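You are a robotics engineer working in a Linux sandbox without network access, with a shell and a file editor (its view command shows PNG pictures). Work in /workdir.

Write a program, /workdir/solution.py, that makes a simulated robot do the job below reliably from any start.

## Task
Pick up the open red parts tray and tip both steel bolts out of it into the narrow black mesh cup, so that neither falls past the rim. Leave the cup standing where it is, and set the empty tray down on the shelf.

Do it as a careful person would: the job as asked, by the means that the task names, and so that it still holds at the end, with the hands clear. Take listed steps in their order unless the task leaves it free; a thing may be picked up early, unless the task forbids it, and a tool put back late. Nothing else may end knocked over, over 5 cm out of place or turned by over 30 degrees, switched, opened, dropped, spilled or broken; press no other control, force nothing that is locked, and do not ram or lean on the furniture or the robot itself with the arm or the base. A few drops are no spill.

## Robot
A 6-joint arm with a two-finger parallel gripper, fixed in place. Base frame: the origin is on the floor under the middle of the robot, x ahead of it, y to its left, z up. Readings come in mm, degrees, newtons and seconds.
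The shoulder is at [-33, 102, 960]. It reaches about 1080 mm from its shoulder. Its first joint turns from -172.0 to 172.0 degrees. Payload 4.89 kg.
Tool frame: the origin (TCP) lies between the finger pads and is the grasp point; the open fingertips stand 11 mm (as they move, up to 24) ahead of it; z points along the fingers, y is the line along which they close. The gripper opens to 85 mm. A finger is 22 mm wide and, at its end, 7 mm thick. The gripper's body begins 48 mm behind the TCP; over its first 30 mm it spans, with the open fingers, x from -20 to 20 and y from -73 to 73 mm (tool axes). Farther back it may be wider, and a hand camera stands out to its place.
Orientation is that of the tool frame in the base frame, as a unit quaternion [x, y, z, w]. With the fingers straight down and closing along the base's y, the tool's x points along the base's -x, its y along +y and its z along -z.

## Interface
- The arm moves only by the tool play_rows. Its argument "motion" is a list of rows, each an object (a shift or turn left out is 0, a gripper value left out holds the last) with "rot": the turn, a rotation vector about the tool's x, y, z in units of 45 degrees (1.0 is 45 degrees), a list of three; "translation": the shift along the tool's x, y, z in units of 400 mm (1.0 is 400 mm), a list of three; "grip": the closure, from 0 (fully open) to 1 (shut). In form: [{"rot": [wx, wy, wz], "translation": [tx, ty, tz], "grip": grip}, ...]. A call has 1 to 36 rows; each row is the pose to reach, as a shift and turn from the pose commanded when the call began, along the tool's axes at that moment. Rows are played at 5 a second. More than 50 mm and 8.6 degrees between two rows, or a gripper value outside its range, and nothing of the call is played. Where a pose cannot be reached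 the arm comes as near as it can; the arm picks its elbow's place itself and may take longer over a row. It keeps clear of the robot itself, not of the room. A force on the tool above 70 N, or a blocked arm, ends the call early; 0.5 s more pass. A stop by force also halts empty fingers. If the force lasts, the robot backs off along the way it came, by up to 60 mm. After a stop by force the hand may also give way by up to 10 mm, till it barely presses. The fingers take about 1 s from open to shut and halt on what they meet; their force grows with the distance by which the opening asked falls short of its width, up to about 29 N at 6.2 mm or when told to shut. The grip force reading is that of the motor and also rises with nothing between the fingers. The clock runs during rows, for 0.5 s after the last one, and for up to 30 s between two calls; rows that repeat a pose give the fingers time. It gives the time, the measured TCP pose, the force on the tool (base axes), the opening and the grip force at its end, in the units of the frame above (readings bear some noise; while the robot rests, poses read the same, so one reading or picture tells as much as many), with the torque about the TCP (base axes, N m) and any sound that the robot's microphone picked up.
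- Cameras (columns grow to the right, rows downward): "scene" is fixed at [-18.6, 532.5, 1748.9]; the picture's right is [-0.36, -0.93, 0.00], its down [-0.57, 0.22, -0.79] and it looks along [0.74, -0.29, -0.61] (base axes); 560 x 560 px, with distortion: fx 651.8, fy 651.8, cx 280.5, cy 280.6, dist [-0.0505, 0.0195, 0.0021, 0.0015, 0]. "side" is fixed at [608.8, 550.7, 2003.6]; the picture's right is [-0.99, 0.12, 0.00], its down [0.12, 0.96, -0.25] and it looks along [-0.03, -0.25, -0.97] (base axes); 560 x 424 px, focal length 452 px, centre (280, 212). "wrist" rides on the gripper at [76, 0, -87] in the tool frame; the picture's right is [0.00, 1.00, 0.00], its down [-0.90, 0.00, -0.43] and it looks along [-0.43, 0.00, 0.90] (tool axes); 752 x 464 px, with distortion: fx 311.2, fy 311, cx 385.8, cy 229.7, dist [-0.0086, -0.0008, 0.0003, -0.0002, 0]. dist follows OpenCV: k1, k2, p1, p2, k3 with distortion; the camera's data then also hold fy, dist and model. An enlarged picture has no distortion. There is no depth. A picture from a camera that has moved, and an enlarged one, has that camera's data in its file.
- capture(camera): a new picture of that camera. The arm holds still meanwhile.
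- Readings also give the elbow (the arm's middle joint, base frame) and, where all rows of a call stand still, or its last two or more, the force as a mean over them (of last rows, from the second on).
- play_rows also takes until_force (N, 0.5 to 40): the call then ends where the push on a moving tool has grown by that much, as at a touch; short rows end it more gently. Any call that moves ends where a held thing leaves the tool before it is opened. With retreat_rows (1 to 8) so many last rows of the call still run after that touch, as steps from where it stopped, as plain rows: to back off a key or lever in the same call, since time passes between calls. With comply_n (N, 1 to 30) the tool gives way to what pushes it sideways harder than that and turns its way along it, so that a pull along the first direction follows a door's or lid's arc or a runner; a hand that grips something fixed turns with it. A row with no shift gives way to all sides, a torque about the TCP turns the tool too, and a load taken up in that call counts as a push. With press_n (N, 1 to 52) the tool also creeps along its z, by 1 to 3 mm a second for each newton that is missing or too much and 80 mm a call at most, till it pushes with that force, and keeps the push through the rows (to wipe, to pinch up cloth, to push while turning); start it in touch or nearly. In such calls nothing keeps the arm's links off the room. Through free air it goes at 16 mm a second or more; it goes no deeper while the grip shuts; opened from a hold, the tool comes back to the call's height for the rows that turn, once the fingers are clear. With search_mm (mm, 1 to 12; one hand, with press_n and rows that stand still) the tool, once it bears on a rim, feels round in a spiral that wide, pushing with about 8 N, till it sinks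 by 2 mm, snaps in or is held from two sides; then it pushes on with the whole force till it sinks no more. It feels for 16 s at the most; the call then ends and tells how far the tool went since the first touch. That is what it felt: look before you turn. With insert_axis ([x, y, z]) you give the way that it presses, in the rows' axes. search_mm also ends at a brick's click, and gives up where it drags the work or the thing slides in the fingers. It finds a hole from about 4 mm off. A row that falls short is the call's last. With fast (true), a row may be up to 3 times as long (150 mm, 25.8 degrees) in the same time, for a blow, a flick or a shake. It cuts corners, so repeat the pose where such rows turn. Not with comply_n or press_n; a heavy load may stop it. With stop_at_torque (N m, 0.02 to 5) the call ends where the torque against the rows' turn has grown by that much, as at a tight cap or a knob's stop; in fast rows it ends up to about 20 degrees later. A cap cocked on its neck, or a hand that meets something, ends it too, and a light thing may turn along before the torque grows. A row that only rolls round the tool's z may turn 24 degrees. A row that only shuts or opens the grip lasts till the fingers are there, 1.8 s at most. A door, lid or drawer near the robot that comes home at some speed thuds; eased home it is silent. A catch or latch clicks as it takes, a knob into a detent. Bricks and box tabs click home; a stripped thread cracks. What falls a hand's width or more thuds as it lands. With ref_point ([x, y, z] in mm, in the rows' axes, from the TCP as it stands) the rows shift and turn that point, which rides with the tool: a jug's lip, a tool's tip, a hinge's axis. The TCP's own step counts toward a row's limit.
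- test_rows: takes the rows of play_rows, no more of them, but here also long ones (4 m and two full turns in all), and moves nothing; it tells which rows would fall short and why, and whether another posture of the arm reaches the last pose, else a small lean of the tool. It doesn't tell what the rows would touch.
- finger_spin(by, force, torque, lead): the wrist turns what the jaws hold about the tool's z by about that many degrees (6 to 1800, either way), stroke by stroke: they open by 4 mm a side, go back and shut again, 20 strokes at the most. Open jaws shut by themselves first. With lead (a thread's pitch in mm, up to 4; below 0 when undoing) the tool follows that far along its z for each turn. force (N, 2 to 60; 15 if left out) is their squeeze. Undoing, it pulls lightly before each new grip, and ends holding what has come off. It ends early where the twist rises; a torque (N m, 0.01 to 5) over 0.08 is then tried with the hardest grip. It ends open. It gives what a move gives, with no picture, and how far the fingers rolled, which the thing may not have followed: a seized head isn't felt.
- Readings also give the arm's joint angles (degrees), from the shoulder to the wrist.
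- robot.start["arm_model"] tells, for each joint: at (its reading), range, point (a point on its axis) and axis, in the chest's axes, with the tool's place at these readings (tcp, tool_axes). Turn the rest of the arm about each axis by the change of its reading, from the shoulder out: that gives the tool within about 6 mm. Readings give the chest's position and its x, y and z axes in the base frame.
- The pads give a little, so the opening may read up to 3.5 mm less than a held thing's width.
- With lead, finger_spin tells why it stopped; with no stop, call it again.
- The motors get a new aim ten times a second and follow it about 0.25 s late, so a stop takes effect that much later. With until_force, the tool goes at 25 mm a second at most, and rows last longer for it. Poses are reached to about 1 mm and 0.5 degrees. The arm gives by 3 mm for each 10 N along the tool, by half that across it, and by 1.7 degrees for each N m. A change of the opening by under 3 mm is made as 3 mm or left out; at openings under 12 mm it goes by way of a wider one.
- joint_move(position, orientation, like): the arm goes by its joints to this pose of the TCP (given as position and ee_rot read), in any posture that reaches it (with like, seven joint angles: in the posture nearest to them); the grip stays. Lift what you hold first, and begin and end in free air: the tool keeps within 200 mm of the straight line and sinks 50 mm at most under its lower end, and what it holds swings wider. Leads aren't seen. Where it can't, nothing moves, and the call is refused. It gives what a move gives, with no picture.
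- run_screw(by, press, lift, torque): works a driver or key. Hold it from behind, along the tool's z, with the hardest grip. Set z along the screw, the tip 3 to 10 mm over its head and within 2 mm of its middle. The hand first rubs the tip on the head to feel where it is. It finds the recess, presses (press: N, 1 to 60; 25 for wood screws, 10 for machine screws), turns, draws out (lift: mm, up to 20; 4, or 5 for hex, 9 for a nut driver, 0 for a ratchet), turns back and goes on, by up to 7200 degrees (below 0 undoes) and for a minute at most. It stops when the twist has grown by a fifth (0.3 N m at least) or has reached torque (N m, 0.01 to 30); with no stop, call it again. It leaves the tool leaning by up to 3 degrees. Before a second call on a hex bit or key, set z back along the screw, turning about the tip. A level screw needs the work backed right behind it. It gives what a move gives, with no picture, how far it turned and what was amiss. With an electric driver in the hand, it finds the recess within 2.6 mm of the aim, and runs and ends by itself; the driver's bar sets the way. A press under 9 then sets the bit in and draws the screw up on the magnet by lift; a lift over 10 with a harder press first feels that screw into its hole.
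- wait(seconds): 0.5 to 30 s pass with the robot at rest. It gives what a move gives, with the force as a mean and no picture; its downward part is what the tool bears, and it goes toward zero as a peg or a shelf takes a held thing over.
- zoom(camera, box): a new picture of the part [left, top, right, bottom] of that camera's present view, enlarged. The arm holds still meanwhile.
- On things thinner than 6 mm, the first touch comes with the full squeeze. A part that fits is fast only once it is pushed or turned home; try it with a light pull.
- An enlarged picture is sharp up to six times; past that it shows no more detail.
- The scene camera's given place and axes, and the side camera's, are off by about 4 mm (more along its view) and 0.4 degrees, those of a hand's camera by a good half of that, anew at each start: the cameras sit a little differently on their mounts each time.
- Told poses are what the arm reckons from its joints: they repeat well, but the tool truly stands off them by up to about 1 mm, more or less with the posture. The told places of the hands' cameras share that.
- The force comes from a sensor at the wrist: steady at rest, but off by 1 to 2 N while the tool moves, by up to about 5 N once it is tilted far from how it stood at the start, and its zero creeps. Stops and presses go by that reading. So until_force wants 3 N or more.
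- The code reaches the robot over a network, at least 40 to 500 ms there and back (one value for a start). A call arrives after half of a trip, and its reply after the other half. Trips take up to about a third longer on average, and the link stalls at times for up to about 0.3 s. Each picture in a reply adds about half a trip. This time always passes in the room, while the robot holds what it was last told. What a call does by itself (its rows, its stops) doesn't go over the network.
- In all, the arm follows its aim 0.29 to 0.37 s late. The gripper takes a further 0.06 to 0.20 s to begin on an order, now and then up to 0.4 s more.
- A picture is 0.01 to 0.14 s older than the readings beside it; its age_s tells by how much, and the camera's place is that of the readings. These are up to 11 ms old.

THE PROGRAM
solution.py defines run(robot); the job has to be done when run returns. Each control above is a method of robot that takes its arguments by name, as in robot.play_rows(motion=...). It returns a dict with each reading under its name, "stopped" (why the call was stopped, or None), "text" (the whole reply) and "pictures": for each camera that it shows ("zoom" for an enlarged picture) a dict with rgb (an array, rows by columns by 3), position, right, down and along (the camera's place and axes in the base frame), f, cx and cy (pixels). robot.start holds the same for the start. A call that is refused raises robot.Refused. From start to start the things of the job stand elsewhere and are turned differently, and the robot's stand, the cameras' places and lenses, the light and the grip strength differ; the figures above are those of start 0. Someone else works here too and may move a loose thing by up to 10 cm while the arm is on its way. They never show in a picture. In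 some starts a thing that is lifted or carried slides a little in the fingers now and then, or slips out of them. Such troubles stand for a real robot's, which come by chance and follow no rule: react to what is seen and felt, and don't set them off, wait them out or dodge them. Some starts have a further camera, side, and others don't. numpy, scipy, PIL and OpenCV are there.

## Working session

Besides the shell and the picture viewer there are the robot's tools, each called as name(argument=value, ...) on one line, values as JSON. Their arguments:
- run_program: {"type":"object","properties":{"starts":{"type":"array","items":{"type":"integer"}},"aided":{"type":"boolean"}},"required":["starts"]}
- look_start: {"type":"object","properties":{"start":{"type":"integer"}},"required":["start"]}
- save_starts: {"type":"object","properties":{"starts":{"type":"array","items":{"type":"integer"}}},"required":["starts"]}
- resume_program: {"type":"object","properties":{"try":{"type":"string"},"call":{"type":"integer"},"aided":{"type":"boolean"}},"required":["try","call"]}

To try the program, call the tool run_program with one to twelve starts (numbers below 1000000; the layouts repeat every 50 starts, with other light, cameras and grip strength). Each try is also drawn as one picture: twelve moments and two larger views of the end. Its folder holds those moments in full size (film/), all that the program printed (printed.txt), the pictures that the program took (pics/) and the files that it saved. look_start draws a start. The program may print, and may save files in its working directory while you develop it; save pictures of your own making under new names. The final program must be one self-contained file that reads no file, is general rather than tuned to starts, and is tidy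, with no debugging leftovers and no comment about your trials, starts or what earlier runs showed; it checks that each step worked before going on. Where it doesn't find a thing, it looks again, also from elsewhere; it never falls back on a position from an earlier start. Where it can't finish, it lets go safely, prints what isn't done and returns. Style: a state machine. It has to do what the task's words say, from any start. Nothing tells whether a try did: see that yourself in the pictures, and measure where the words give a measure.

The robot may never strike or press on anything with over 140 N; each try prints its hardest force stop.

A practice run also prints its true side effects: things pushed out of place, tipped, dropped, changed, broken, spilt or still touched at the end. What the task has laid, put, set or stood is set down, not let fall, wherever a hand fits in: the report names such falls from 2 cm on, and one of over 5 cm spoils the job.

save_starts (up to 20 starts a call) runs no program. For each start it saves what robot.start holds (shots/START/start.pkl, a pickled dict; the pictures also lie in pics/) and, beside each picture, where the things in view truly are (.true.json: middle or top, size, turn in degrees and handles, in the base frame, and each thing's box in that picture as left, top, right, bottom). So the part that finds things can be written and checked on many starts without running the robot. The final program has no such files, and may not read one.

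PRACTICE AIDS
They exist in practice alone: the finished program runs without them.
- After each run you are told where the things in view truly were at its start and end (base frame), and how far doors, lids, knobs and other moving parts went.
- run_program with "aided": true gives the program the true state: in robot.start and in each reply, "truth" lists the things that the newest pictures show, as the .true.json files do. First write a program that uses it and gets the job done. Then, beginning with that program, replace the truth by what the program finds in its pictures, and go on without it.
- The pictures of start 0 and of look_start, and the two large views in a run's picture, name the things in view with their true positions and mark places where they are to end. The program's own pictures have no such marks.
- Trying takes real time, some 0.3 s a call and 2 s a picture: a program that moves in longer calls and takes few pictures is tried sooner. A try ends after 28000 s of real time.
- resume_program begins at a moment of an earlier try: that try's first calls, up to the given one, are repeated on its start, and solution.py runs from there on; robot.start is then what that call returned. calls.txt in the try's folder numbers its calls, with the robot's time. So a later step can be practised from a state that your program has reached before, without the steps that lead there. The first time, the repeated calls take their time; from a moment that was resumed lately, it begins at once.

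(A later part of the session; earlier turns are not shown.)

```bash
cd /workdir && cat build.sh && wc -l dev/*.py && cat dev/p0_head.py dev/p1_arm.py
```

```text
#!/bin/sh
cd /workdir; cat dev/p0_head.py dev/p1_arm.py dev/p2_plan.py dev/p3_see.py dev/p4_room.py dev/p5_job.py $([ "$1" = probe ] && echo dev/probe.py) > solution.py; python3 -c "import solution"; rm -rf __pycache__
   26 dev/data.py
   23 dev/dip.py
    1 dev/env.py
   42 dev/exp1.py
   17 dev/exp2.py
   66 dev/exp3.py
   52 dev/fitshape.py
   14 dev/offs.py
  103 dev/p0_head.py
  112 dev/p1_arm.py
  252 dev/p2_plan.py
  245 dev/p3_see.py
   85 dev/p4_room.py
  421 dev/p5_job.py
   26 dev/plandbg.py
   21 dev/planrand.py
   18 dev/plantest.py
   49 dev/probe.py
   19 dev/rig.py
    9 dev/truthroom.py
 1601 total
"""Tip two bolts out of a red parts tray into a mesh cup, then set the tray down.

Lengths are in mm and angles in degrees. Poses are 4 x 4 matrices in the base frame.
The tray's own frame has its origin under the middle of its floor, x along its length,
y toward its high back wall and z up.
"""
import itertools
from collections import Counter
from dataclasses import dataclass
from enum import Enum

import cv2
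import numpy as np
from scipy import ndimage
from scipy.optimize import least_squares
from scipy.spatial import ConvexHull
from scipy.spatial.transform import Rotation

# The things of the job.
TRAY_HALF_LENGTH, TRAY_HALF_WIDTH, TRAY_HEIGHT = 57.5, 42.4, 52.4
TRAY_FRONT_HEIGHT, TRAY_KNEE, TRAY_WALL = 29.5, -14.7, 2.5
TRAY = np.array([[side * x, y, z] for side in (-1, 1) for x, y, z in (
    (TRAY_HALF_LENGTH, TRAY_HALF_WIDTH, TRAY_HEIGHT),
    (TRAY_HALF_LENGTH, TRAY_KNEE, TRAY_HEIGHT),
    (TRAY_HALF_LENGTH, -TRAY_HALF_WIDTH, TRAY_FRONT_HEIGHT),
    (TRAY_HALF_LENGTH, TRAY_HALF_WIDTH, TRAY_FRONT_HEIGHT),
    (55.0, 41.0, 0.0),
    (55.0, -40.7, 0.0))])
TRAY_FACES = np.unique(ConvexHull(TRAY).equations.round(4), axis=0)
CUP_RADIUS, CUP_MOUTH, CUP_HEIGHT = 40.0, 36.0, 98.0
UP = np.array([0.0, 0.0, 1.0])


# ---------------------------------------------------------------- geometry

def turn(axis, degrees):
    """Rotation matrices about the x, y or z axis (0, 1, 2), for any array of angles."""
    angle = np.radians(np.asarray(degrees, float))
    i, j = (axis + 1) % 3, (axis + 2) % 3
    matrix = np.zeros(angle.shape + (3, 3))
    matrix[..., axis, axis] = 1
    matrix[..., i, i] = matrix[..., j, j] = np.cos(angle)
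    matrix[..., j, i], matrix[..., i, j] = np.sin(angle), -np.sin(angle)
    return matrix


def frame(rotation, position):
    rotation, position = np.asarray(rotation, float), np.asarray(position, float)
    pose = np.zeros(np.broadcast_shapes(rotation.shape[:-2], position.shape[:-1]) + (4, 4))
    pose[..., :3, :3], pose[..., :3, 3], pose[..., 3, 3] = rotation, position, 1
    return pose


def shifted(pose, by):
    return frame(pose[..., :3, :3], pose[..., :3, 3] + by)


def place(pose, points):
    """Points given in a pose's own frame, in the frame that holds the pose."""
    return points @ np.swapaxes(pose[..., :3, :3], -1, -2) + pose[..., None, :3, 3]


def nudge(change):
    """The pose for a shift (first three values) and a rotation vector (last three)."""
    return frame(Rotation.from_rotvec(change[3:], degrees=True).as_matrix(), change[:3])


def difference(start, end):
    """Shift and rotation vector from one pose to another, along the first one's axes."""
    step = np.linalg.inv(start) @ end
    return np.r_[step[:3, 3], Rotation.from_matrix(step[:3, :3]).as_rotvec(degrees=True)]


def heading(pose):
    return np.degrees(np.arctan2(pose[..., 1, 0], pose[..., 0, 0]))


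def wrap(degrees):
    return (degrees + 180) % 360 - 180


def norm(vectors):
    return np.linalg.norm(vectors, axis=-1)


def circle(radius, count):
    angle = np.arange(count) * 2 * np.pi / count
    return radius * np.stack([np.cos(angle), np.sin(angle), 0 * angle], 1)


def subdivide(poses, step, angle):
    """The path through the poses, without the first, in steps of at most that size."""
    def steps(start, end):
        change = difference(start, end)
        return max(norm(change[:3]) / step, norm(change[3:]) / angle, 1e-3)

    path = [poses[0]]
    for end, after in zip(poses[1:], [*poses[2:], None]):
        start = path[-1]
        if after is None or steps(start, end) + steps(end, after) > 1:
            count = int(np.ceil(steps(start, end)))
            path += [start @ nudge(difference(start, end) * (k + 1) / count) for k in range(count)]
    return path[1:]

# ---------------------------------------------------------------- the arm and the room

# Balls (x, y, z, radius) that wrap the nearly shut hand, its camera and the last link.
HAND = np.array(
    [[sx * x, sy * y, z, r] for sx in (-1, 1) for sy in (-1, 1) for x, y, z, r in (
        (5, 16, 17, 8), (5, 16, -2, 9), (5, 35, -17, 11), (7, 46, -38, 12), (6, 55, -58, 14))]
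    + [[0, 0, -58, 24], [80, 0, -93, 24], [52, 0, -108, 20], [-47, 0, -96, 25], [-40, 0, -170, 20]]
    + [[0, 0, z, 43] for z in (-105, -140, -180, -220, -265)], float)
LINK_RADIUS = 50.0


class Arm:
    """Closed-form kinematics of the arm with its elbow up, from the robot's own model."""

    def __init__(self, start):
        model, used = start["arm_model"], [0, 1, 3, 4, 5, 6]
        axes, origin = np.array(start["chest axes"]), np.array(start["chest position"])
        points = np.array(model["point"])[used] @ axes + origin
        across, out = np.array(model["axis"])[[1, 5]] @ axes
        self.limits = np.array(model["range"])[used]
        self.base = points[0]
        self.upper, self.fore = (norm(np.cross(points[k + 1] - points[k], across)) for k in (1, 2))
        self.offset = (points[4] - points[0]) @ across
        self.wrist = (points[4] - points[5]) @ out
        tcp = np.array(model["tcp"]) @ axes + origin
        self.hand = norm(np.cross(tcp - points[4], out))

    def solve(self, tool):
        """Joint angles, spare reach, and points on the wrist and forearm for tool poses."""
        x, z = tool[..., :3, 0], tool[..., :3, 2]
        centre = tool[..., :3, 3] - self.hand * z - self.base
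        q1 = np.arctan2(centre[..., 1], centre[..., 0]) - np.arcsin(
            self.offset / np.maximum(norm(centre[..., :2]), self.offset))
        radial = np.stack([np.cos(q1), np.sin(q1), 0 * q1], -1)
        across = np.cross(UP, radial)
        q5 = np.arccos(np.clip((z * across).sum(-1), -1, 1))
        out = np.cross(z, across) / np.maximum(np.sin(q5), 1e-6)[..., None]
        knuckle = centre - self.wrist * out
        r, h = (knuckle * radial).sum(-1), knuckle[..., 2]
        span = np.hypot(r, h)
        q3 = np.arccos(np.clip(
            (span ** 2 - self.upper ** 2 - self.fore ** 2) / (2 * self.upper * self.fore), -1, 1))
        q2 = np.arctan2(r, h) - np.arctan2(
            self.fore * np.sin(q3), self.upper + self.fore * np.cos(q3))
        q4 = q2 + q3 + np.pi / 2 - np.arctan2((out * radial).sum(-1), out[..., 2])
        q4 = (q4 + np.radians(76)) % (2 * np.pi) - np.radians(76)
        q6 = np.arctan2(-(x * np.cross(z, out)).sum(-1), -(x * out).sum(-1))
        elbow = self.upper * (np.sin(q2)[..., None] * radial + np.cos(q2)[..., None] * UP)
        forearm_end = knuckle - self.offset * across
        links = [centre - 50 * out, knuckle - 20 * out, knuckle - 70 * across,
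                 forearm_end - 15 * across]
        links += [forearm_end + part * (elbow - forearm_end) for part in (0.15, 0.3, 0.5)]
        return (np.degrees(np.stack([q1, q2, q3, q4, q5, q6], -1)),
                self.upper + self.fore - span, np.stack(links, -2) + self.base)

    def pose(self, joints):
        q1, q2, q3, q4, q5, q6 = np.moveaxis(np.asarray(joints, float), -1, 0)
        swing = turn(2, q1)
        upper, fore, last = (swing @ turn(1, angle) for angle in (q2, q2 + q3, q2 + q3 - q4))
        rotation = last @ turn(0, 90 - q5) @ turn(1, 180) @ turn(2, q6)
        position = (self.base + self.upper * upper[..., 2] + self.fore * fore[..., 2]
                    + self.offset * swing[..., 1] + self.wrist * last[..., 0]
                    + self.hand * rotation[..., 2])
        return frame(rotation, position)


class Room:
    """The shelf, the wall behind it and the clutter on it."""

    CELL, TOP = 6.0, 330.0

    def __init__(self, level, inward, front, wall, middle):
        self.level, self.inward, self.front, self.wall = level, inward, front, wall
        self.along = np.cross(inward, UP)
        self.axes = np.array([self.along, inward, UP])
        self.corner = np.array([middle @ self.along - 700, front - 120, level])
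        self.shape = (int(1400 / self.CELL), int((wall - front + 120) / self.CELL) + 1,
                      int(self.TOP / self.CELL))
        self.distance = np.full(self.shape, self.TOP)

    def cells(self):
        index = np.stack(np.meshgrid(*map(np.arange, self.shape), indexing="ij"), -1)
        return ((index + 0.5) * self.CELL + self.corner) @ self.axes

    def fill(self, occupied):
        """Take these cells, and all below them, as clutter."""
        solid = np.maximum.accumulate(occupied[..., ::-1], -1)[..., ::-1]
        if solid.any():
            self.distance = (ndimage.distance_transform_edt(~solid) - 0.5) * self.CELL

    def to_clutter(self, points):
        index = (points @ self.axes.T - self.corner) / self.CELL - 0.5
        inside = np.clip(index, 0, np.array(self.shape) - 1)
        near = ndimage.map_coordinates(self.distance, np.moveaxis(inside, -1, 0), order=1)
        return np.hypot(near, norm(index - inside) * self.CELL)

    def to_wall(self, points):
        return self.wall - points @ self.inward

    def to_surface(self, points):
        """Height over the shelf, or over the space kept for the machine in front of it."""
        ahead = self.front - points @ self.inward
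        return points[..., 2] - self.level - np.clip(0.6 * (ahead - 20), 0, 25)


def to_cup(points, cup):
    beside = norm(points[..., :2] - cup[:2]) - CUP_RADIUS
    above = points[..., 2] - cup[2] - CUP_HEIGHT
    return np.hypot(np.maximum(beside, 0), np.maximum(above, 0)) + np.minimum(
        np.maximum(beside, above), 0)
```

```bash
cd /workdir && cat dev/p2_plan.py
```

```text
# ---------------------------------------------------------------- planning

UNSAFE = 100.0
GRIP_HEIGHT = 48.0
FIRST_LIFT, HOVER = 25.0, 70.0
RISE_POSES = 4
WALL_GAP, RIM_GAP = 7.0, 4.5
ENTRY_TILT = 55.0
POUR_STAGES = (68.0, 80.0, 92.0, 105.0)
SPILL_TILT = {-1: 80.0, 1: 95.0}
LAST_TILT = {-1: 120.0, 1: 122.0}
RIM = np.concatenate([circle(radius, 72) for radius in (CUP_MOUTH, CUP_RADIUS)])
TRAY_POINTS = np.unique(np.array(
    [(a + b) / 2 for a in TRAY for b in TRAY if (abs(a - b) < 3).sum() >= 2]).round(), axis=0)


@dataclass
class Corner:
    """A corner of the tray: end is the sign of its x, side that of its y."""
    end: int
    side: int

    @property
    def lip(self):
        height = TRAY_HEIGHT if self.side > 0 else TRAY_FRONT_HEIGHT
        return np.array([self.end * TRAY_HALF_LENGTH, self.side * TRAY_HALF_WIDTH, height])

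    @property
    def bearing(self):
        """The direction, in the tray's frame, in which the bolts run."""
        slant = 45.0 if self.side > 0 else 50.0
        return self.side * (slant if self.end > 0 else 180 - slant)

    def tipped(self, tilts):
        """The tray's rotations when it pours from this corner along the base's x."""
        return turn(1, tilts) @ turn(2, -self.bearing)

    def aim(self, tilts):
        """Where the lip belongs: ahead of and to the left of the middle of the cup."""
        if self.side > 0:
            return np.interp(tilts, [90, 130], [-6, -10]), 0 * tilts
        return np.interp(tilts, [90, 130], [-6, -12]), 0 * tilts


@dataclass
class Grasp:
    """The tool's pose in the tray's frame, and the corners that it leaves free to pour from."""
    tool: np.ndarray
    corners: list

    @property
    def blindness(self):
        """A cost for a camera that hangs low, from where it can't see how the tray is held."""
        return 15 * max(-0.2 - self.tool[2, 0], 0)


@dataclass
class Plan:
    cost: float
    grasp: Grasp
    corner: Corner
    bearing: float
    carry: np.ndarray


def wall_grasps():
    """Pinches on the three high walls, with the hand leaning in the wall's plane."""
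    back, side = TRAY_HALF_WIDTH - TRAY_WALL / 2, TRAY_HALF_LENGTH - TRAY_WALL / 2
    grasps = []
    for camera, lean in itertools.product((0, 180), (-50, -40, -30, -15, 0, 15, 30, 40, 50)):
        pitch = turn(1, 180 + lean) @ turn(2, camera)
        grasps.append(Grasp(frame(pitch, [0, back, GRIP_HEIGHT]), [Corner(-1, -1), Corner(1, -1)]))
        for end in (-1, 1):
            spot = [end * side, 12 - max(0, lean) / 5 + min(0, lean) / 10, GRIP_HEIGHT]
            grasps.append(Grasp(frame(turn(2, 90) @ pitch, spot), [Corner(-end, -1), Corner(-end, 1)]))
    return grasps


def shortfall(value, least, ample):
    """0 where a margin is ample, 1 where it is the least to plan with, steep beyond."""
    part = np.maximum(ample - value, 0) / (ample - least)
    return part ** 2 + 6 * UNSAFE * np.maximum(part - 1, 0)


class Planner:
    """Rates and chooses paths. A cost of UNSAFE or more means that a margin is used up."""

    def __init__(self, arm, room, cup):
        self.arm, self.room, self.cup = arm, room, cup

    def tool_cost(self, tool):
        """The cost of tool paths, whose poses run along the last axis before the matrices."""
        room = self.room
        joints, reach, links = self.arm.solve(tool)
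        balls = np.concatenate([place(tool, HAND[:, :3]), links], -2)
        radii = np.r_[HAND[:, 3], np.full(links.shape[-2], LINK_RADIUS)]
        gap = np.minimum.reduce([room.to_wall(balls), room.to_surface(balls),
                                 room.to_clutter(balls), to_cup(balls, self.cup)]) - radii
        small = radii < 20
        own = norm(balls[..., :len(HAND) - 2, None, :] - links[..., None, 3:, :])
        own = (own - HAND[:-2, 3:] - LINK_RADIUS).min((-1, -2))
        spare = np.minimum(joints - self.arm.limits[:, 0], self.arm.limits[:, 1] - joints).min(-1)
        cost = (shortfall(gap[..., small].min(-1), 3, 20) + shortfall(gap[..., ~small].min(-1), 6, 45)
                + shortfall(own, 5, 30) + shortfall(spare, 3, 15) + shortfall(reach, 6, 35)
                + shortfall(90 - abs(joints[..., 4] - 90), 14, 35))
        jump = abs(np.diff(joints, axis=-2)).max((-1, -2), initial=0) > 70
        return cost.max(-1) + UNSAFE * jump

    def descent_cost(self, tool):
        return self.tool_cost(shifted(tool[..., None, :, :], np.linspace(0, HOVER, 3)[:, None] * UP))

    def route(self, start, end):
        """The best path for the empty hand: up, across by its joints, and down."""
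        paths, lengths = [], []
        for height, back in itertools.product((130, 200, 270, 340), (0, 70, 150)):
            ends = np.array([start, end])
            rise = np.maximum(self.room.level + height - ends[:, 2, 3], 0)
            by = rise[:, None] * UP - back * self.room.inward
            joints = self.arm.solve(shifted(ends, by))[0]
            parts = np.linspace(0, 1, 6)[:-1, None]
            paths.append(np.concatenate([shifted(start, parts * by[0]),
                                         self.arm.pose(np.linspace(*joints, 30)),
                                         shifted(end, parts[::-1] * by[1])]))
            lengths.append(norm(by).sum() / 1000)
        paths = np.array(paths)
        costs = self.tool_cost(paths[:, :, None])
        costs = np.maximum(costs - np.maximum(costs[:, :1], costs[:, -1:]), 0).max(-1) + costs.mean(-1)
        return paths[(costs + lengths).argmin()]

    def vantage(self, eye, target, camera, flipped=False):
        """A safe tool pose from which the wrist camera, near the eye, sees a target beside the fingers."""
        toward = (self.arm.base - eye) * [1, 1, 0]
        eyes = eye + np.arange(0, 400, 25)[:, None] * toward / norm(toward)
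        rays = (target - eyes) / norm(target - eyes)[:, None]
        x = np.cross(self.room.along if flipped else -self.room.along, rays)
        x /= norm(x)[:, None]
        rolls = np.array([0, -20, 20, -40, 40])[:, None]
        rotations = np.stack([x, np.cross(rays, x), rays], -1) @ turn(2, rolls) @ turn(1, 11)
        poses = frame(rotations, eyes - rotations @ camera)
        costs = self.tool_cost(poses[:, :, None]) + norm(eyes - eye) / 250 + abs(rolls) / 100
        return poses[np.unravel_index(costs.argmin(), costs.shape)]

    def way_down(self, grip, way):
        """A way down for the level tray: this one or, if the cup is in it, one to a free place."""
        if to_cup(place(way, TRAY_POINTS), self.cup).min() > 8 and self.tool_cost(way @ grip) < UNSAFE:
            return way
        room = self.room
        steps = np.array(list(itertools.product(np.arange(-300, 301, 15), np.arange(-150, 151, 15), [0])))
        trays = shifted(way[-1], steps @ room.axes)
        inside = trays[:, :3, 3] @ room.inward - room.front
        cost = (self.descent_cost(trays @ grip) + shortfall(self.tray_gap(trays), 5, 20)
                + shortfall(inside, 30, 60) + norm(steps) / 100)
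        heights = np.array([[way[0, 2, 3] - way[-1, 2, 3]], [FIRST_LIFT], [0]])
        return shifted(trays[cost.argmin()], heights * UP)

    def tray_gap(self, tray, mind_cup=True):
        points = place(tray, TRAY_POINTS)
        gap = np.minimum(self.room.to_wall(points), self.room.to_clutter(points))
        return (np.minimum(gap, to_cup(points, self.cup)) if mind_cup else gap).min(-1)

    def stand_off(self, tray, grip, gap):
        """How far trays have to move off the wall to clear it and to stay within reach."""
        room, tool = self.room, tray @ grip
        push = np.maximum.reduce([
            gap - room.to_wall(place(tray, TRAY)).min(-1), np.zeros(tray.shape[:-2]),
            (HAND[:, 3] + 20 - room.to_wall(place(tool, HAND[:, :3]))).max(-1)])
        for _ in range(3):
            _, reach, links = self.arm.solve(shifted(tool, -push[..., None] * room.inward))
            push += np.maximum.reduce([1.2 * (22 - reach), 0 * push,
                                       LINK_RADIUS + 25 - room.to_wall(links).min(-1)])
        return push

    def pour(self, grip, corner, bearings, tilts):
        """Tray poses (bearing by tilt) for a pour, and how far each is kept from its aim."""
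        swing = turn(2, np.asarray(bearings, float)[:, None])
        rotation = swing @ corner.tipped(tilts)
        ahead, left = corner.aim(tilts)
        lip = self.cup + CUP_HEIGHT * UP + ahead[:, None] * swing[..., 0] + left[:, None] * swing[..., 1]
        tray = frame(rotation, lip - rotation @ corner.lip)
        push = self.stand_off(tray, grip, WALL_GAP)
        tray = shifted(tray, -push[..., None] * self.room.inward)
        dip = self.cup[2] + CUP_HEIGHT - place(tray, TRAY)[..., 2].min(-1)
        deepest = np.interp(tilts, [ENTRY_TILT, 90], [-9, 25])
        lift = np.maximum(self.rim_lift(tray), dip - deepest)
        return shifted(tray, lift[..., None] * UP), push

    def rim_lift(self, tray):
        """How far trays have to rise to stay clear of the cup's rim."""
        normals = TRAY_FACES[:, :3] @ np.swapaxes(tray[..., :3, :3], -1, -2)
        rim = self.cup + CUP_HEIGHT * UP + RIM - tray[..., None, :3, 3]
        outside = rim @ np.swapaxes(normals, -1, -2) + TRAY_FACES[:, 3] - RIM_GAP
        slope = np.where(abs(normals[..., 2]) < 1e-6, 1e-6, normals[..., 2])[..., None, :]
        leaves = np.where(slope < 0, outside / slope, np.inf).min(-1)
        enters = np.where(slope > 0, outside / slope, -np.inf).max(-1)
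        return np.where(enters <= leaves, leaves, -np.inf).max(-1)

    def pour_cost(self, grip, corner, bearings):
        tilts = np.r_[ENTRY_TILT, 68, np.linspace(SPILL_TILT[corner.side], LAST_TILT[corner.side], 5)]
        trays, push = self.pour(grip, corner, bearings, tilts)
        astray = np.maximum(push[:, 2] - 16, push[:, 3:].max(-1))
        cost = (self.tool_cost(trays @ grip) + 4 * shortfall(-astray, -16, 0)
                + shortfall(self.tray_gap(trays, mind_cup=False).min(-1), 3, 6))
        return cost, trays[:, 0]

    def carry(self, grip, start, end, corner, bearing, tilt):
        """The best path from a level tray pose to one tipped toward a bearing, and its cost."""
        room, parts, middle = self.room, np.linspace(0, 1, 15), TRAY_HEIGHT / 2 * UP
        first, last = place(start, middle[None])[0], place(end, middle[None])[0]
        toward = np.sign((last - first) @ room.along) * room.along
        outset = heading(start) + corner.bearing
        short = wrap(bearing - outset)
        crossings, lengths = [], []
        for forward, aside, haste, spin in itertools.product(
                (0, 40, 90), (0, 60), (0.4, 1, 2.5), (short, short - np.copysign(360, short))):
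            via = first - forward * room.inward + aside * toward
            progress = np.minimum(parts * haste, 1) if haste > 1 else parts ** (1 / haste)
            rotation = turn(2, outset + spin * parts) @ corner.tipped(tilt * progress)
            crossings.append(frame(rotation, via + parts[:, None] * (last - via) - rotation @ middle))
            lengths.append(abs(spin) / 400 + (forward + aside) / 600)
        cross = np.array(crossings)[:, :-1]
        lowest = place(cross, TRAY)[..., 2].min(-1, keepdims=True)
        cross = shifted(cross, (self.cup[2] + CUP_HEIGHT + 16 - lowest) * UP)
        cross = shifted(cross, -self.stand_off(cross, grip, 15)[..., None] * room.inward)
        climb = (cross[:, :1, :3, 3] - start[:3, 3]) / RISE_POSES
        rise = shifted(start, np.arange(RISE_POSES)[:, None] * climb)
        paths = np.concatenate([rise, cross, np.tile(end, (len(cross), 1, 1, 1))], 1)
        gap = self.tray_gap(paths[:, :-1])
        overhang = (room.front - place(paths, middle[None])[..., 0, :] @ room.inward).max(-1)
        cost = (self.tool_cost(paths @ grip) + lengths + shortfall(-overhang, -100, 40)
                + shortfall(gap[:, :RISE_POSES].min(-1) - np.minimum(gap[:, 0], 8), -2, 0)
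                + shortfall(gap[:, RISE_POSES:].min(-1), 6, 14))
        return cost.min(), paths[cost.argmin()]

    def plan(self, tray):
        """The cheapest grasp, carry and pour for a tray that rests at this pose, or None."""
        start = shifted(tray, FIRST_LIFT * UP)
        bearings, options = np.arange(0, 360, 10.0), []
        for grasp in wall_grasps():
            first = self.descent_cost(tray @ grasp.tool) + grasp.blindness
            for corner in grasp.corners if first < UNSAFE else []:
                costs, ends = self.pour_cost(grasp.tool, corner, bearings)
                options += [(first + cost, grasp, corner, bearing, end)
                            for cost, bearing, end in zip(costs, bearings, ends) if cost < UNSAFE]
        best = None
        for cost, grasp, corner, bearing, end in sorted(options, key=lambda option: option[0])[:150]:
            if cost >= (best.cost if best else UNSAFE):
                break
            extra, path = self.carry(grasp.tool, start, end, corner, bearing, ENTRY_TILT)
            if cost + extra < (best.cost if best else UNSAFE):
                best = Plan(cost + extra, grasp, corner, bearing, path)
        return best
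```

```bash
cd /workdir && cat dev/p5_job.py
```

```text
# ---------------------------------------------------------------- the hand

AJAR, SHUT = 0.74, 1.0


def gripper_parts(width):
    """Convex parts, in the tool's frame, that cover the gripper as its own camera sees it."""
    pad = width / 2
    parts = (([-11, 11], [(pad, 22), (pad + 7, 22), (pad, -18), (pad + 11, -18)]),
             ([-13, 13], [(pad + 3, -8), (pad + 14, -8), (pad + 3, -62), (pad + 20, -62)]),
             ([-14, 14], [(pad + 8, -20), (pad + 27, -20), (62, -62), (20, -62)]),
             ([-19, 19], [(0, -54), (52, -54), (0, -70), (52, -70)]))
    return [np.array([(x, side * y, z) for x in depths for y, z in outline])
            for side in (-1, 1) for depths, outline in parts]


class Hand:
    """The robot's controls and its newest readings."""

    def __init__(self, robot):
        self.robot = robot
        self.mounts = {camera: np.zeros(6) for camera in MOUNT_ERROR}
        self.fixed_cameras = [name for name in ("scene", "side") if name in robot.start["pictures"]]
        self.first_views = [View(name, robot.start["pictures"][name], self.mounts)
                            for name in self.fixed_cameras]
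        self.note(robot.start)
        eye = np.array(robot.start["pictures"]["wrist"]["position"])
        self.camera = (eye - self.pose[:3, 3]) @ self.pose[:3, :3]

    def note(self, reply):
        self.pose = frame(Rotation.from_quat(reply["ee_rot"]).as_matrix(), reply["position"])
        self.width, self.stopped = reply["width"], reply.get("stopped")

    @property
    def pinches_wall(self):
        return 1.2 < self.width < 5.5

    def move(self, poses, step=20, angle=6, grip=None, **options):
        """Go through these tool poses, so many mm and degrees a row. Tells whether it arrived."""
        path = subdivide([self.pose, *poses], step, angle)
        for first in range(0, len(path), 34):
            part = path[first:first + 34]
            changes = [difference(self.pose, pose) for pose in part + 2 * part[-1:]]
            rows = [{"translation": list(change[:3] / 400), "rot": list(change[3:] / 45)}
                    | ({} if grip is None else {"grip": grip}) for change in changes]
            self.note(self.robot.play_rows(motion=rows, **options))
            if self.stopped or norm(difference(self.pose, part[-1])) > 8:
                return False
        return True

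    def set_grip(self, grip):
        self.note(self.robot.play_rows(motion=[{"grip": grip}] * 3))

    def wait(self, seconds):
        self.note(self.robot.wait(seconds=seconds))

    def look(self, camera="wrist", close_on=None):
        """A new picture, enlarged on these points of an earlier one if such are given."""
        if close_on is None:
            picture = self.robot.capture(camera=camera)["pictures"][camera]
        else:
            picture = self.robot.zoom(camera=camera, box=close_on)["pictures"]["zoom"]
        view = View(camera, picture, self.mounts)
        for part in gripper_parts(self.width) if camera == "wrist" else ():
            view.hide(place(self.pose, part), 5)
        return view


# ---------------------------------------------------------------- the job

def standing(values):
    """The pose of a tray that stands at x, y and z with a heading."""
    return frame(turn(2, values[3]), values[:3])


class State(Enum):
    FIND, OVERVIEW, SURVEY, PLAN, APPROACH, GRASP, LIFT, CARRY, AIM, POUR = range(10)
    RETRACE, SET_DOWN, RELEASE, INSPECT, GIVE_UP, DONE = range(10, 16)


class Job:
    """A state machine. Each state is the method of its name, and gives the next state."""

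    MOST_VISITS = 7

    def __init__(self, robot):
        self.hand, self.arm = Hand(robot), Arm(robot.start)
        self.outset = self.hand.pose
        self.visits = Counter()
        self.focus = self.room = self.cup = self.tray = None
        self.views = self.chosen = self.grip = self.way_back = None
        self.holding = False
        self.pours = 0
        self.trouble = "the job was not begun"

    def run(self):
        state = State.FIND
        while state is not State.DONE:
            self.visits[state] += 1
            if self.visits[state] > self.MOST_VISITS and state not in (State.SET_DOWN, State.RELEASE):
                state = State.GIVE_UP
            try:
                state = getattr(self, state.name.lower())()
            except self.hand.robot.Refused as refusal:
                state = self.fail(f"a call was refused ({refusal})",
                                  State.DONE if state is State.GIVE_UP else State.GIVE_UP)

    def fail(self, trouble, state):
        print(f"{trouble}; next: {state.name.lower()}")
        self.trouble = trouble
        return state

    # ------------------------------------------------------------ helpers

    @property
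    def planner(self):
        return Planner(self.arm, self.room, self.cup)

    def travel(self, pose):
        return self.hand.move(self.planner.route(self.hand.pose, pose), 40, 8, grip=AJAR)

    def look_from(self, eye, target, flipped=False):
        self.travel(self.planner.vantage(eye, target, self.hand.camera, flipped))
        return self.hand.look()

    def move_tray(self, trays, step=20, angle=6, **options):
        """Take the held tray through these poses. Tells whether it arrived, still held.

        The hand leans to make up for a slide only where the arm has the room for it.
        """
        leaning = trays @ self.grip
        as_planned = frame((trays @ self.chosen.grasp.tool)[:, :3, :3], leaning[:, :3, 3])
        cost, planned_cost = self.planner.tool_cost(np.array([leaning, as_planned]))
        tools = leaning if cost < planned_cost + 10 else as_planned
        return self.hand.move(tools, step, angle, **options) and self.hand.pinches_wall

    @property
    def held_tray(self):
        return self.hand.pose @ np.linalg.inv(self.grip)

    def fit_both(self, views, tray, reaches, calibrate):
        """Fit the tray, the cup and the shelf's height. Gives how well the outlines agree."""
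        values, counts = fit_outlines(
            views, lambda values: {"red": place(standing(values), TRAY), "dark": CUP + values[[4, 5, 2]]},
            np.r_[tray[:3, 3], heading(tray), self.cup[:2]], np.full(6, 30.0), reaches, calibrate)
        self.tray, self.cup = standing(values), values[[4, 5, 2]]
        return counts

    def locate(self, views, levels):
        """Find the tray and the cup. Tells whether most pictures, and the last, bear it out."""
        cup, cup_found = guess_cup(views, levels)
        tray, tray_found = guess_tray(views, cup[2]) if cup_found > 0.3 else (None, 0)
        if tray_found < 0.3:
            return False
        fits = []
        for flip in (0, 180):
            self.cup = cup
            counts = self.fit_both(views, tray @ frame(turn(2, flip), [0, 0, 0]), (12, 6, 3), False)
            fits.append((counts["red"][:, 0].sum(), self.tray, self.cup))
        _, tray, self.cup = max(fits, key=lambda fit: fit[0])
        counts = self.fit_both(views, tray, (6, 3, 3), len(views) > 1)
        verdicts = [agrees(count, 0.6 if len(views) > 1 else 0.4) for count in counts.values()]
        return all(verdict[-1] and verdict.mean() > 0.6 for verdict in verdicts)

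    def refit_tray(self, view):
        """Correct the standing tray's pose from a picture. Tells whether it is still about there."""
        change = track(view, "red", lambda change: place(self.tray @ standing(change), TRAY),
                       [2, 2, 0.3, 2], 12)
        if change is not None:
            self.tray = self.tray @ standing(change)
        return change is not None

    def refit_cup(self, view):
        """Correct the cup's place from a picture. Tells whether it is still about there."""
        shift = track(view, "dark", lambda shift: CUP + self.cup + shift, [6, 6, 0.3], 18, part=0.5)
        if shift is not None and norm(shift) > 3:
            self.cup = self.cup + shift
        return shift is not None

    def refit_grip(self, view):
        """Find how the tray now sits in the fingers. Tells whether the hold is still sound."""
        held = np.linalg.inv(self.grip)
        slide = track(view, "red", lambda slide: place(self.hand.pose @ nudge(slide) @ held, TRAY),
                      [8, 1, 8, 1, 10, 1], 20)
        if slide is None:
            return False
        self.grip = np.linalg.inv(nudge(slide) @ held)
        view.hide(place(self.held_tray, TRAY), 4)
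        drift = difference(self.chosen.grasp.tool, self.grip)
        return self.grip[2, 3] < GRIP_HEIGHT + 15 and norm(drift[3:]) < 22

    def cup_in_place(self, view):
        """Check on the cup in a wrist picture, else with the fixed cameras. Follows it if it has gone."""
        views = []
        for camera in ["wrist"] + self.hand.fixed_cameras:
            views.append(self.hand.look(camera) if views else view)
            if self.refit_cup(views[-1]):
                return True
        for other in views:
            cup, score = guess_cup([other], [self.cup[2]])
            if score > 0.55 and 20 < norm(cup - self.cup) < 160:
                self.cup = cup
                return False
        hidden = find_edges(view, "dark", CUP + self.cup, 3).in_sight < 40
        return hidden or self.visits[State.PLAN] > 3

    def hindrance(self):
        """Look at the held tray and the cup. Tells what stands in the way of the pour, if anything."""
        view = self.hand.look()
        if not self.refit_grip(view):
            return "the tray has slipped in the fingers"
        if not self.cup_in_place(view):
            return "the cup has been moved"
        if self.planner.pour_cost(self.grip, self.chosen.corner, [self.chosen.bearing])[0][0] >= UNSAFE:
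            return "the pour is no longer safe"
        return None

    def tip(self, first, last, step, angle):
        """Tip the tray from one tilt to another with its lip over the cup."""
        tilts = np.linspace(first, last, int(abs(last - first) / angle) + 2)
        trays = self.planner.pour(self.grip, self.chosen.corner, [self.chosen.bearing], tilts)[0][0]
        return self.move_tray(trays, step, angle)

    # ------------------------------------------------------------ states

    def find(self):
        """Spot the cup roughly: with the fixed cameras, then with the hand turned about the base."""
        turns = (0, 30, -30, 60, -60, 15, -15)[self.visits[State.FIND] - 1]
        if self.visits[State.FIND] > 1:
            pose = frame(turn(2, turns), [0, 0, 0]) @ self.outset
            pose[:3, :3] = turn(2, np.degrees(np.arctan2(pose[1, 3], pose[0, 3]))) @ turn(1, 150)
            joints = self.arm.solve(np.array([self.hand.pose, pose]))[0]
            if not (self.travel(pose) if self.room else
                    self.hand.move(self.arm.pose(np.linspace(*joints, 20)), 40, 8, grip=AJAR)):
                return self.fail("the arm could not go to look around", State.GIVE_UP)
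        cameras = self.hand.fixed_cameras
        for camera in cameras if self.visits[State.FIND] == 1 else ["wrist"] + cameras:
            view = self.hand.look(camera)
            cup, score = guess_cup([view], np.arange(500, self.outset[2, 3] - 100, 35))
            if score > 0.55:
                tray, score = guess_tray([view], cup[2])
                near = score > 0.6 and norm(tray[:3, 3] - cup) < 600
                self.cup, self.focus = cup, (cup + tray[:3, 3]) / 2 if near else cup
                return State.OVERVIEW
        return self.fail("the cup is not in sight", State.FIND)

    def overview(self):
        """From well back, find the tray, the cup and the lie of the shelf."""
        outward = self.focus * [1, 1, 0] / norm(self.focus[:2])
        depth = self.focus @ outward
        self.room = Room(self.focus[2], outward, depth - 130, depth + 40, self.focus)
        view = self.look_from(self.focus - 260 * outward + 470 * UP, self.focus)
        if not self.locate([view], self.focus[2] + np.arange(-120, 121, 10)):
            return self.fail("the tray and the cup are not both in sight", State.FIND)
        room = find_shelf([view], np.array([self.tray[:3, 3], self.cup]))
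        if not room:
            return self.fail("the shelf's edges are not in sight", State.FIND)
        self.room = room
        return State.SURVEY

    def survey(self):
        """Measure the things, the shelf and its clutter from several sides."""
        room = self.room
        low, high = np.sort(np.array([self.tray[:3, 3], self.cup]) @ room.along)
        middle, depth = (low + high) / 2, (room.front + room.wall) / 2
        views = []
        for at, back, height, toward, flipped in (
                (high + 170, 230, 430, middle + 30, False), (middle, 430, 380, middle, False),
                (low - 250, 250, 430, low, False), (low - 170, 30, 470, low - 50, True),
                (high, 30, 450, middle + 30, True), (middle - 40, 110, 450, middle - 20, True)):
            views.append(self.look_from([at, depth - back, room.level + height] @ room.axes,
                                        [toward, depth, room.level + 30] @ room.axes, flipped))
        if not self.locate(views, room.level + np.arange(-32, 33, 8)):
            again = State.SURVEY if self.visits[State.SURVEY] % 2 else State.FIND
            return self.fail("the pictures do not agree on the tray and the cup", again)
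        room = find_shelf(views[::-1], np.array([self.tray[:3, 3], self.cup]))
        if not room:
            return self.fail("the shelf's edges are not in sight", State.FIND)
        room.fill(find_clutter(views, room, [place(self.tray, TRAY), CUP + self.cup]))
        if not self.views:
            things = {"red": place(self.tray, TRAY), "dark": CUP + self.cup}
            for view in self.hand.first_views:
                fit_outlines([view], lambda _: things, np.zeros(0), np.zeros(0), (24, 12, 6), True)
        self.room, self.views = room, views
        return State.INSPECT if self.pours else State.PLAN

    def plan(self):
        self.chosen = self.planner.plan(self.tray)
        if not self.chosen:
            return self.fail("no safe way to pour was found", State.SURVEY)
        self.grip = self.chosen.grasp.tool
        return State.APPROACH

    def approach(self):
        """Come down over the tray's wall, making sure that the things have not been moved."""
        if not self.travel(shifted(self.tray @ self.grip, (HOVER + 50) * UP)):
            return self.fail("the way to the tray was blocked", State.SURVEY)
        for height in (HOVER - 20, 0, None):
            view = self.hand.look()
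            if not self.refit_tray(view) or (height and not self.cup_in_place(view)):
                return self.fail("the tray or the cup has been moved", State.RELEASE)
            self.views.append(view)
            if height is not None and not self.hand.move(
                    [shifted(self.tray @ self.grip, height * UP)], 10, until_force=6):
                return self.fail("the hand met something over the tray", State.RELEASE)
        if not self.pours:
            self.fit_both(self.views, self.tray, (5, 3, 2), True)
        return State.GRASP

    def grasp(self):
        self.hand.set_grip(SHUT)
        if not self.hand.pinches_wall:
            return self.fail("the fingers did not close on the tray's wall", State.RELEASE)
        self.holding = True
        return State.LIFT

    def lift(self):
        """Raise the tray a little and see that it has come along."""
        self.way_back = [self.tray, self.chosen.carry[0]]
        if not self.move_tray(self.chosen.carry[:1], 8):
            return self.fail("the tray slipped as it was lifted", State.SET_DOWN)
        hindrance = self.hindrance()
        return self.fail(hindrance, State.SET_DOWN) if hindrance else State.CARRY

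    def carry(self):
        """Take the tray over the cup, tipping it far enough to gather the bolts in a corner."""
        for part in np.split(self.chosen.carry[1:], [RISE_POSES]):
            arrived = self.move_tray(part)
            self.way_back += list(part[:norm((part - self.held_tray)[:, :3, 3]).argmin() + 1])
            if not arrived:
                return self.fail("the tray slipped or met something on the way", State.RETRACE)
        return State.AIM

    def aim(self):
        hindrance = self.hindrance()
        return self.fail(hindrance, State.RETRACE) if hindrance else State.POUR

    def pour(self):
        """Tip on slowly in stages, aiming anew after each, and then tip back."""
        last = LAST_TILT[self.chosen.corner.side] + 6 * min(self.pours, 2)
        self.pours += 1
        tilt, hindrance = ENTRY_TILT, None
        for goal in (*POUR_STAGES, last):
            if not self.tip(tilt, goal, 6, 2.6):
                hindrance = "the tray slipped or met something over the cup"
                break
            tilt = goal
            hindrance = self.hindrance() if tilt < last else None
            if hindrance:
                break
        self.hand.wait(1.0)
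        if self.hand.pinches_wall:
            self.tip(tilt, ENTRY_TILT, 15, 8)
        return self.fail(hindrance, State.RETRACE) if hindrance else State.RETRACE

    def retrace(self):
        """Carry the tray back the way it came, until it is level and high over its place."""
        path, self.way_back = self.way_back[:RISE_POSES:-1], self.way_back[:RISE_POSES + 2]
        if path and self.hand.pinches_wall and not self.move_tray(np.array(path), 25, 7):
            return self.fail("the tray slipped or met something on the way back", State.SET_DOWN)
        return State.SET_DOWN

    def set_down(self):
        """Lower the tray until the shelf takes it."""
        if not self.hand.pinches_wall:
            return State.RELEASE
        view = self.hand.look()
        self.refit_grip(view)
        self.cup_in_place(view)
        way = self.planner.way_down(self.chosen.grasp.tool, np.array(self.way_back[::-1]))
        self.tray, self.way_back = way[-1], [way[-1], way[-2]]
        free_air = way[:-1][way[:-1, 2, 3] < self.held_tray[2, 3] + 10]
        if not len(free_air) or self.move_tray(free_air):
            self.move_tray(shifted(self.tray, -10 * UP)[None], 3, 3, until_force=4)
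        height = place(self.held_tray, TRAY)[:, 2].min() - self.room.level
        aloft = self.hand.pinches_wall and height > (40 if "blocked" in str(self.hand.stopped) else 8)
        if aloft and self.visits[State.SET_DOWN] < self.visits[State.LIFT] + 3:
            return self.fail("the tray was stopped above the shelf", State.SET_DOWN)
        return State.RELEASE

    def release(self):
        """Open the fingers and take the hand up out of the tray."""
        set_down = self.holding and self.hand.pinches_wall
        self.hand.set_grip(AJAR)
        self.holding = False
        rise = max(self.room.level + GRIP_HEIGHT + HOVER - self.hand.pose[2, 3], 10)
        self.hand.move([shifted(self.hand.pose, rise * UP)], 12)
        return State.INSPECT if set_down and self.pours else State.SURVEY

    def inspect(self):
        """See from above that the tray stands empty and that the cup still stands."""
        back = 40 * self.room.inward
        view = self.look_from(self.cup - back + 400 * UP, self.cup + 30 * UP, True)
        if not self.refit_cup(view):
            return self.fail("the cup is not where it stood", State.SURVEY)
        filled = steel_in_cup(self.hand.look(close_on=box_round(view, CUP + self.cup)), self.cup) > 250
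        view = self.look_from(self.tray[:3, 3] - back + 400 * UP, self.tray[:3, 3], True)
        if not self.refit_tray(view):
            return self.fail("the tray does not stand where it was set down", State.SURVEY)
        view = self.hand.look(close_on=box_round(view, place(self.tray, TRAY)))
        if steel_in_tray(view, self.tray) > 120:
            return self.fail("a bolt is still in the tray", State.PLAN)
        if not filled:
            return self.fail("the tray is empty but the bolts are not seen in the cup", State.GIVE_UP)
        print("Done: the bolts lie in the standing cup and the tray stands empty on the shelf.")
        return State.DONE

    def give_up(self):
        if self.holding:
            self.retrace()
            self.set_down()
            self.release()
        left = "the result is not confirmed" if self.pours else "the bolts have not been poured"
        print(f"Not finished: {self.trouble}; {left}.")
        return State.DONE


def run(robot):
    Job(robot).run()
```

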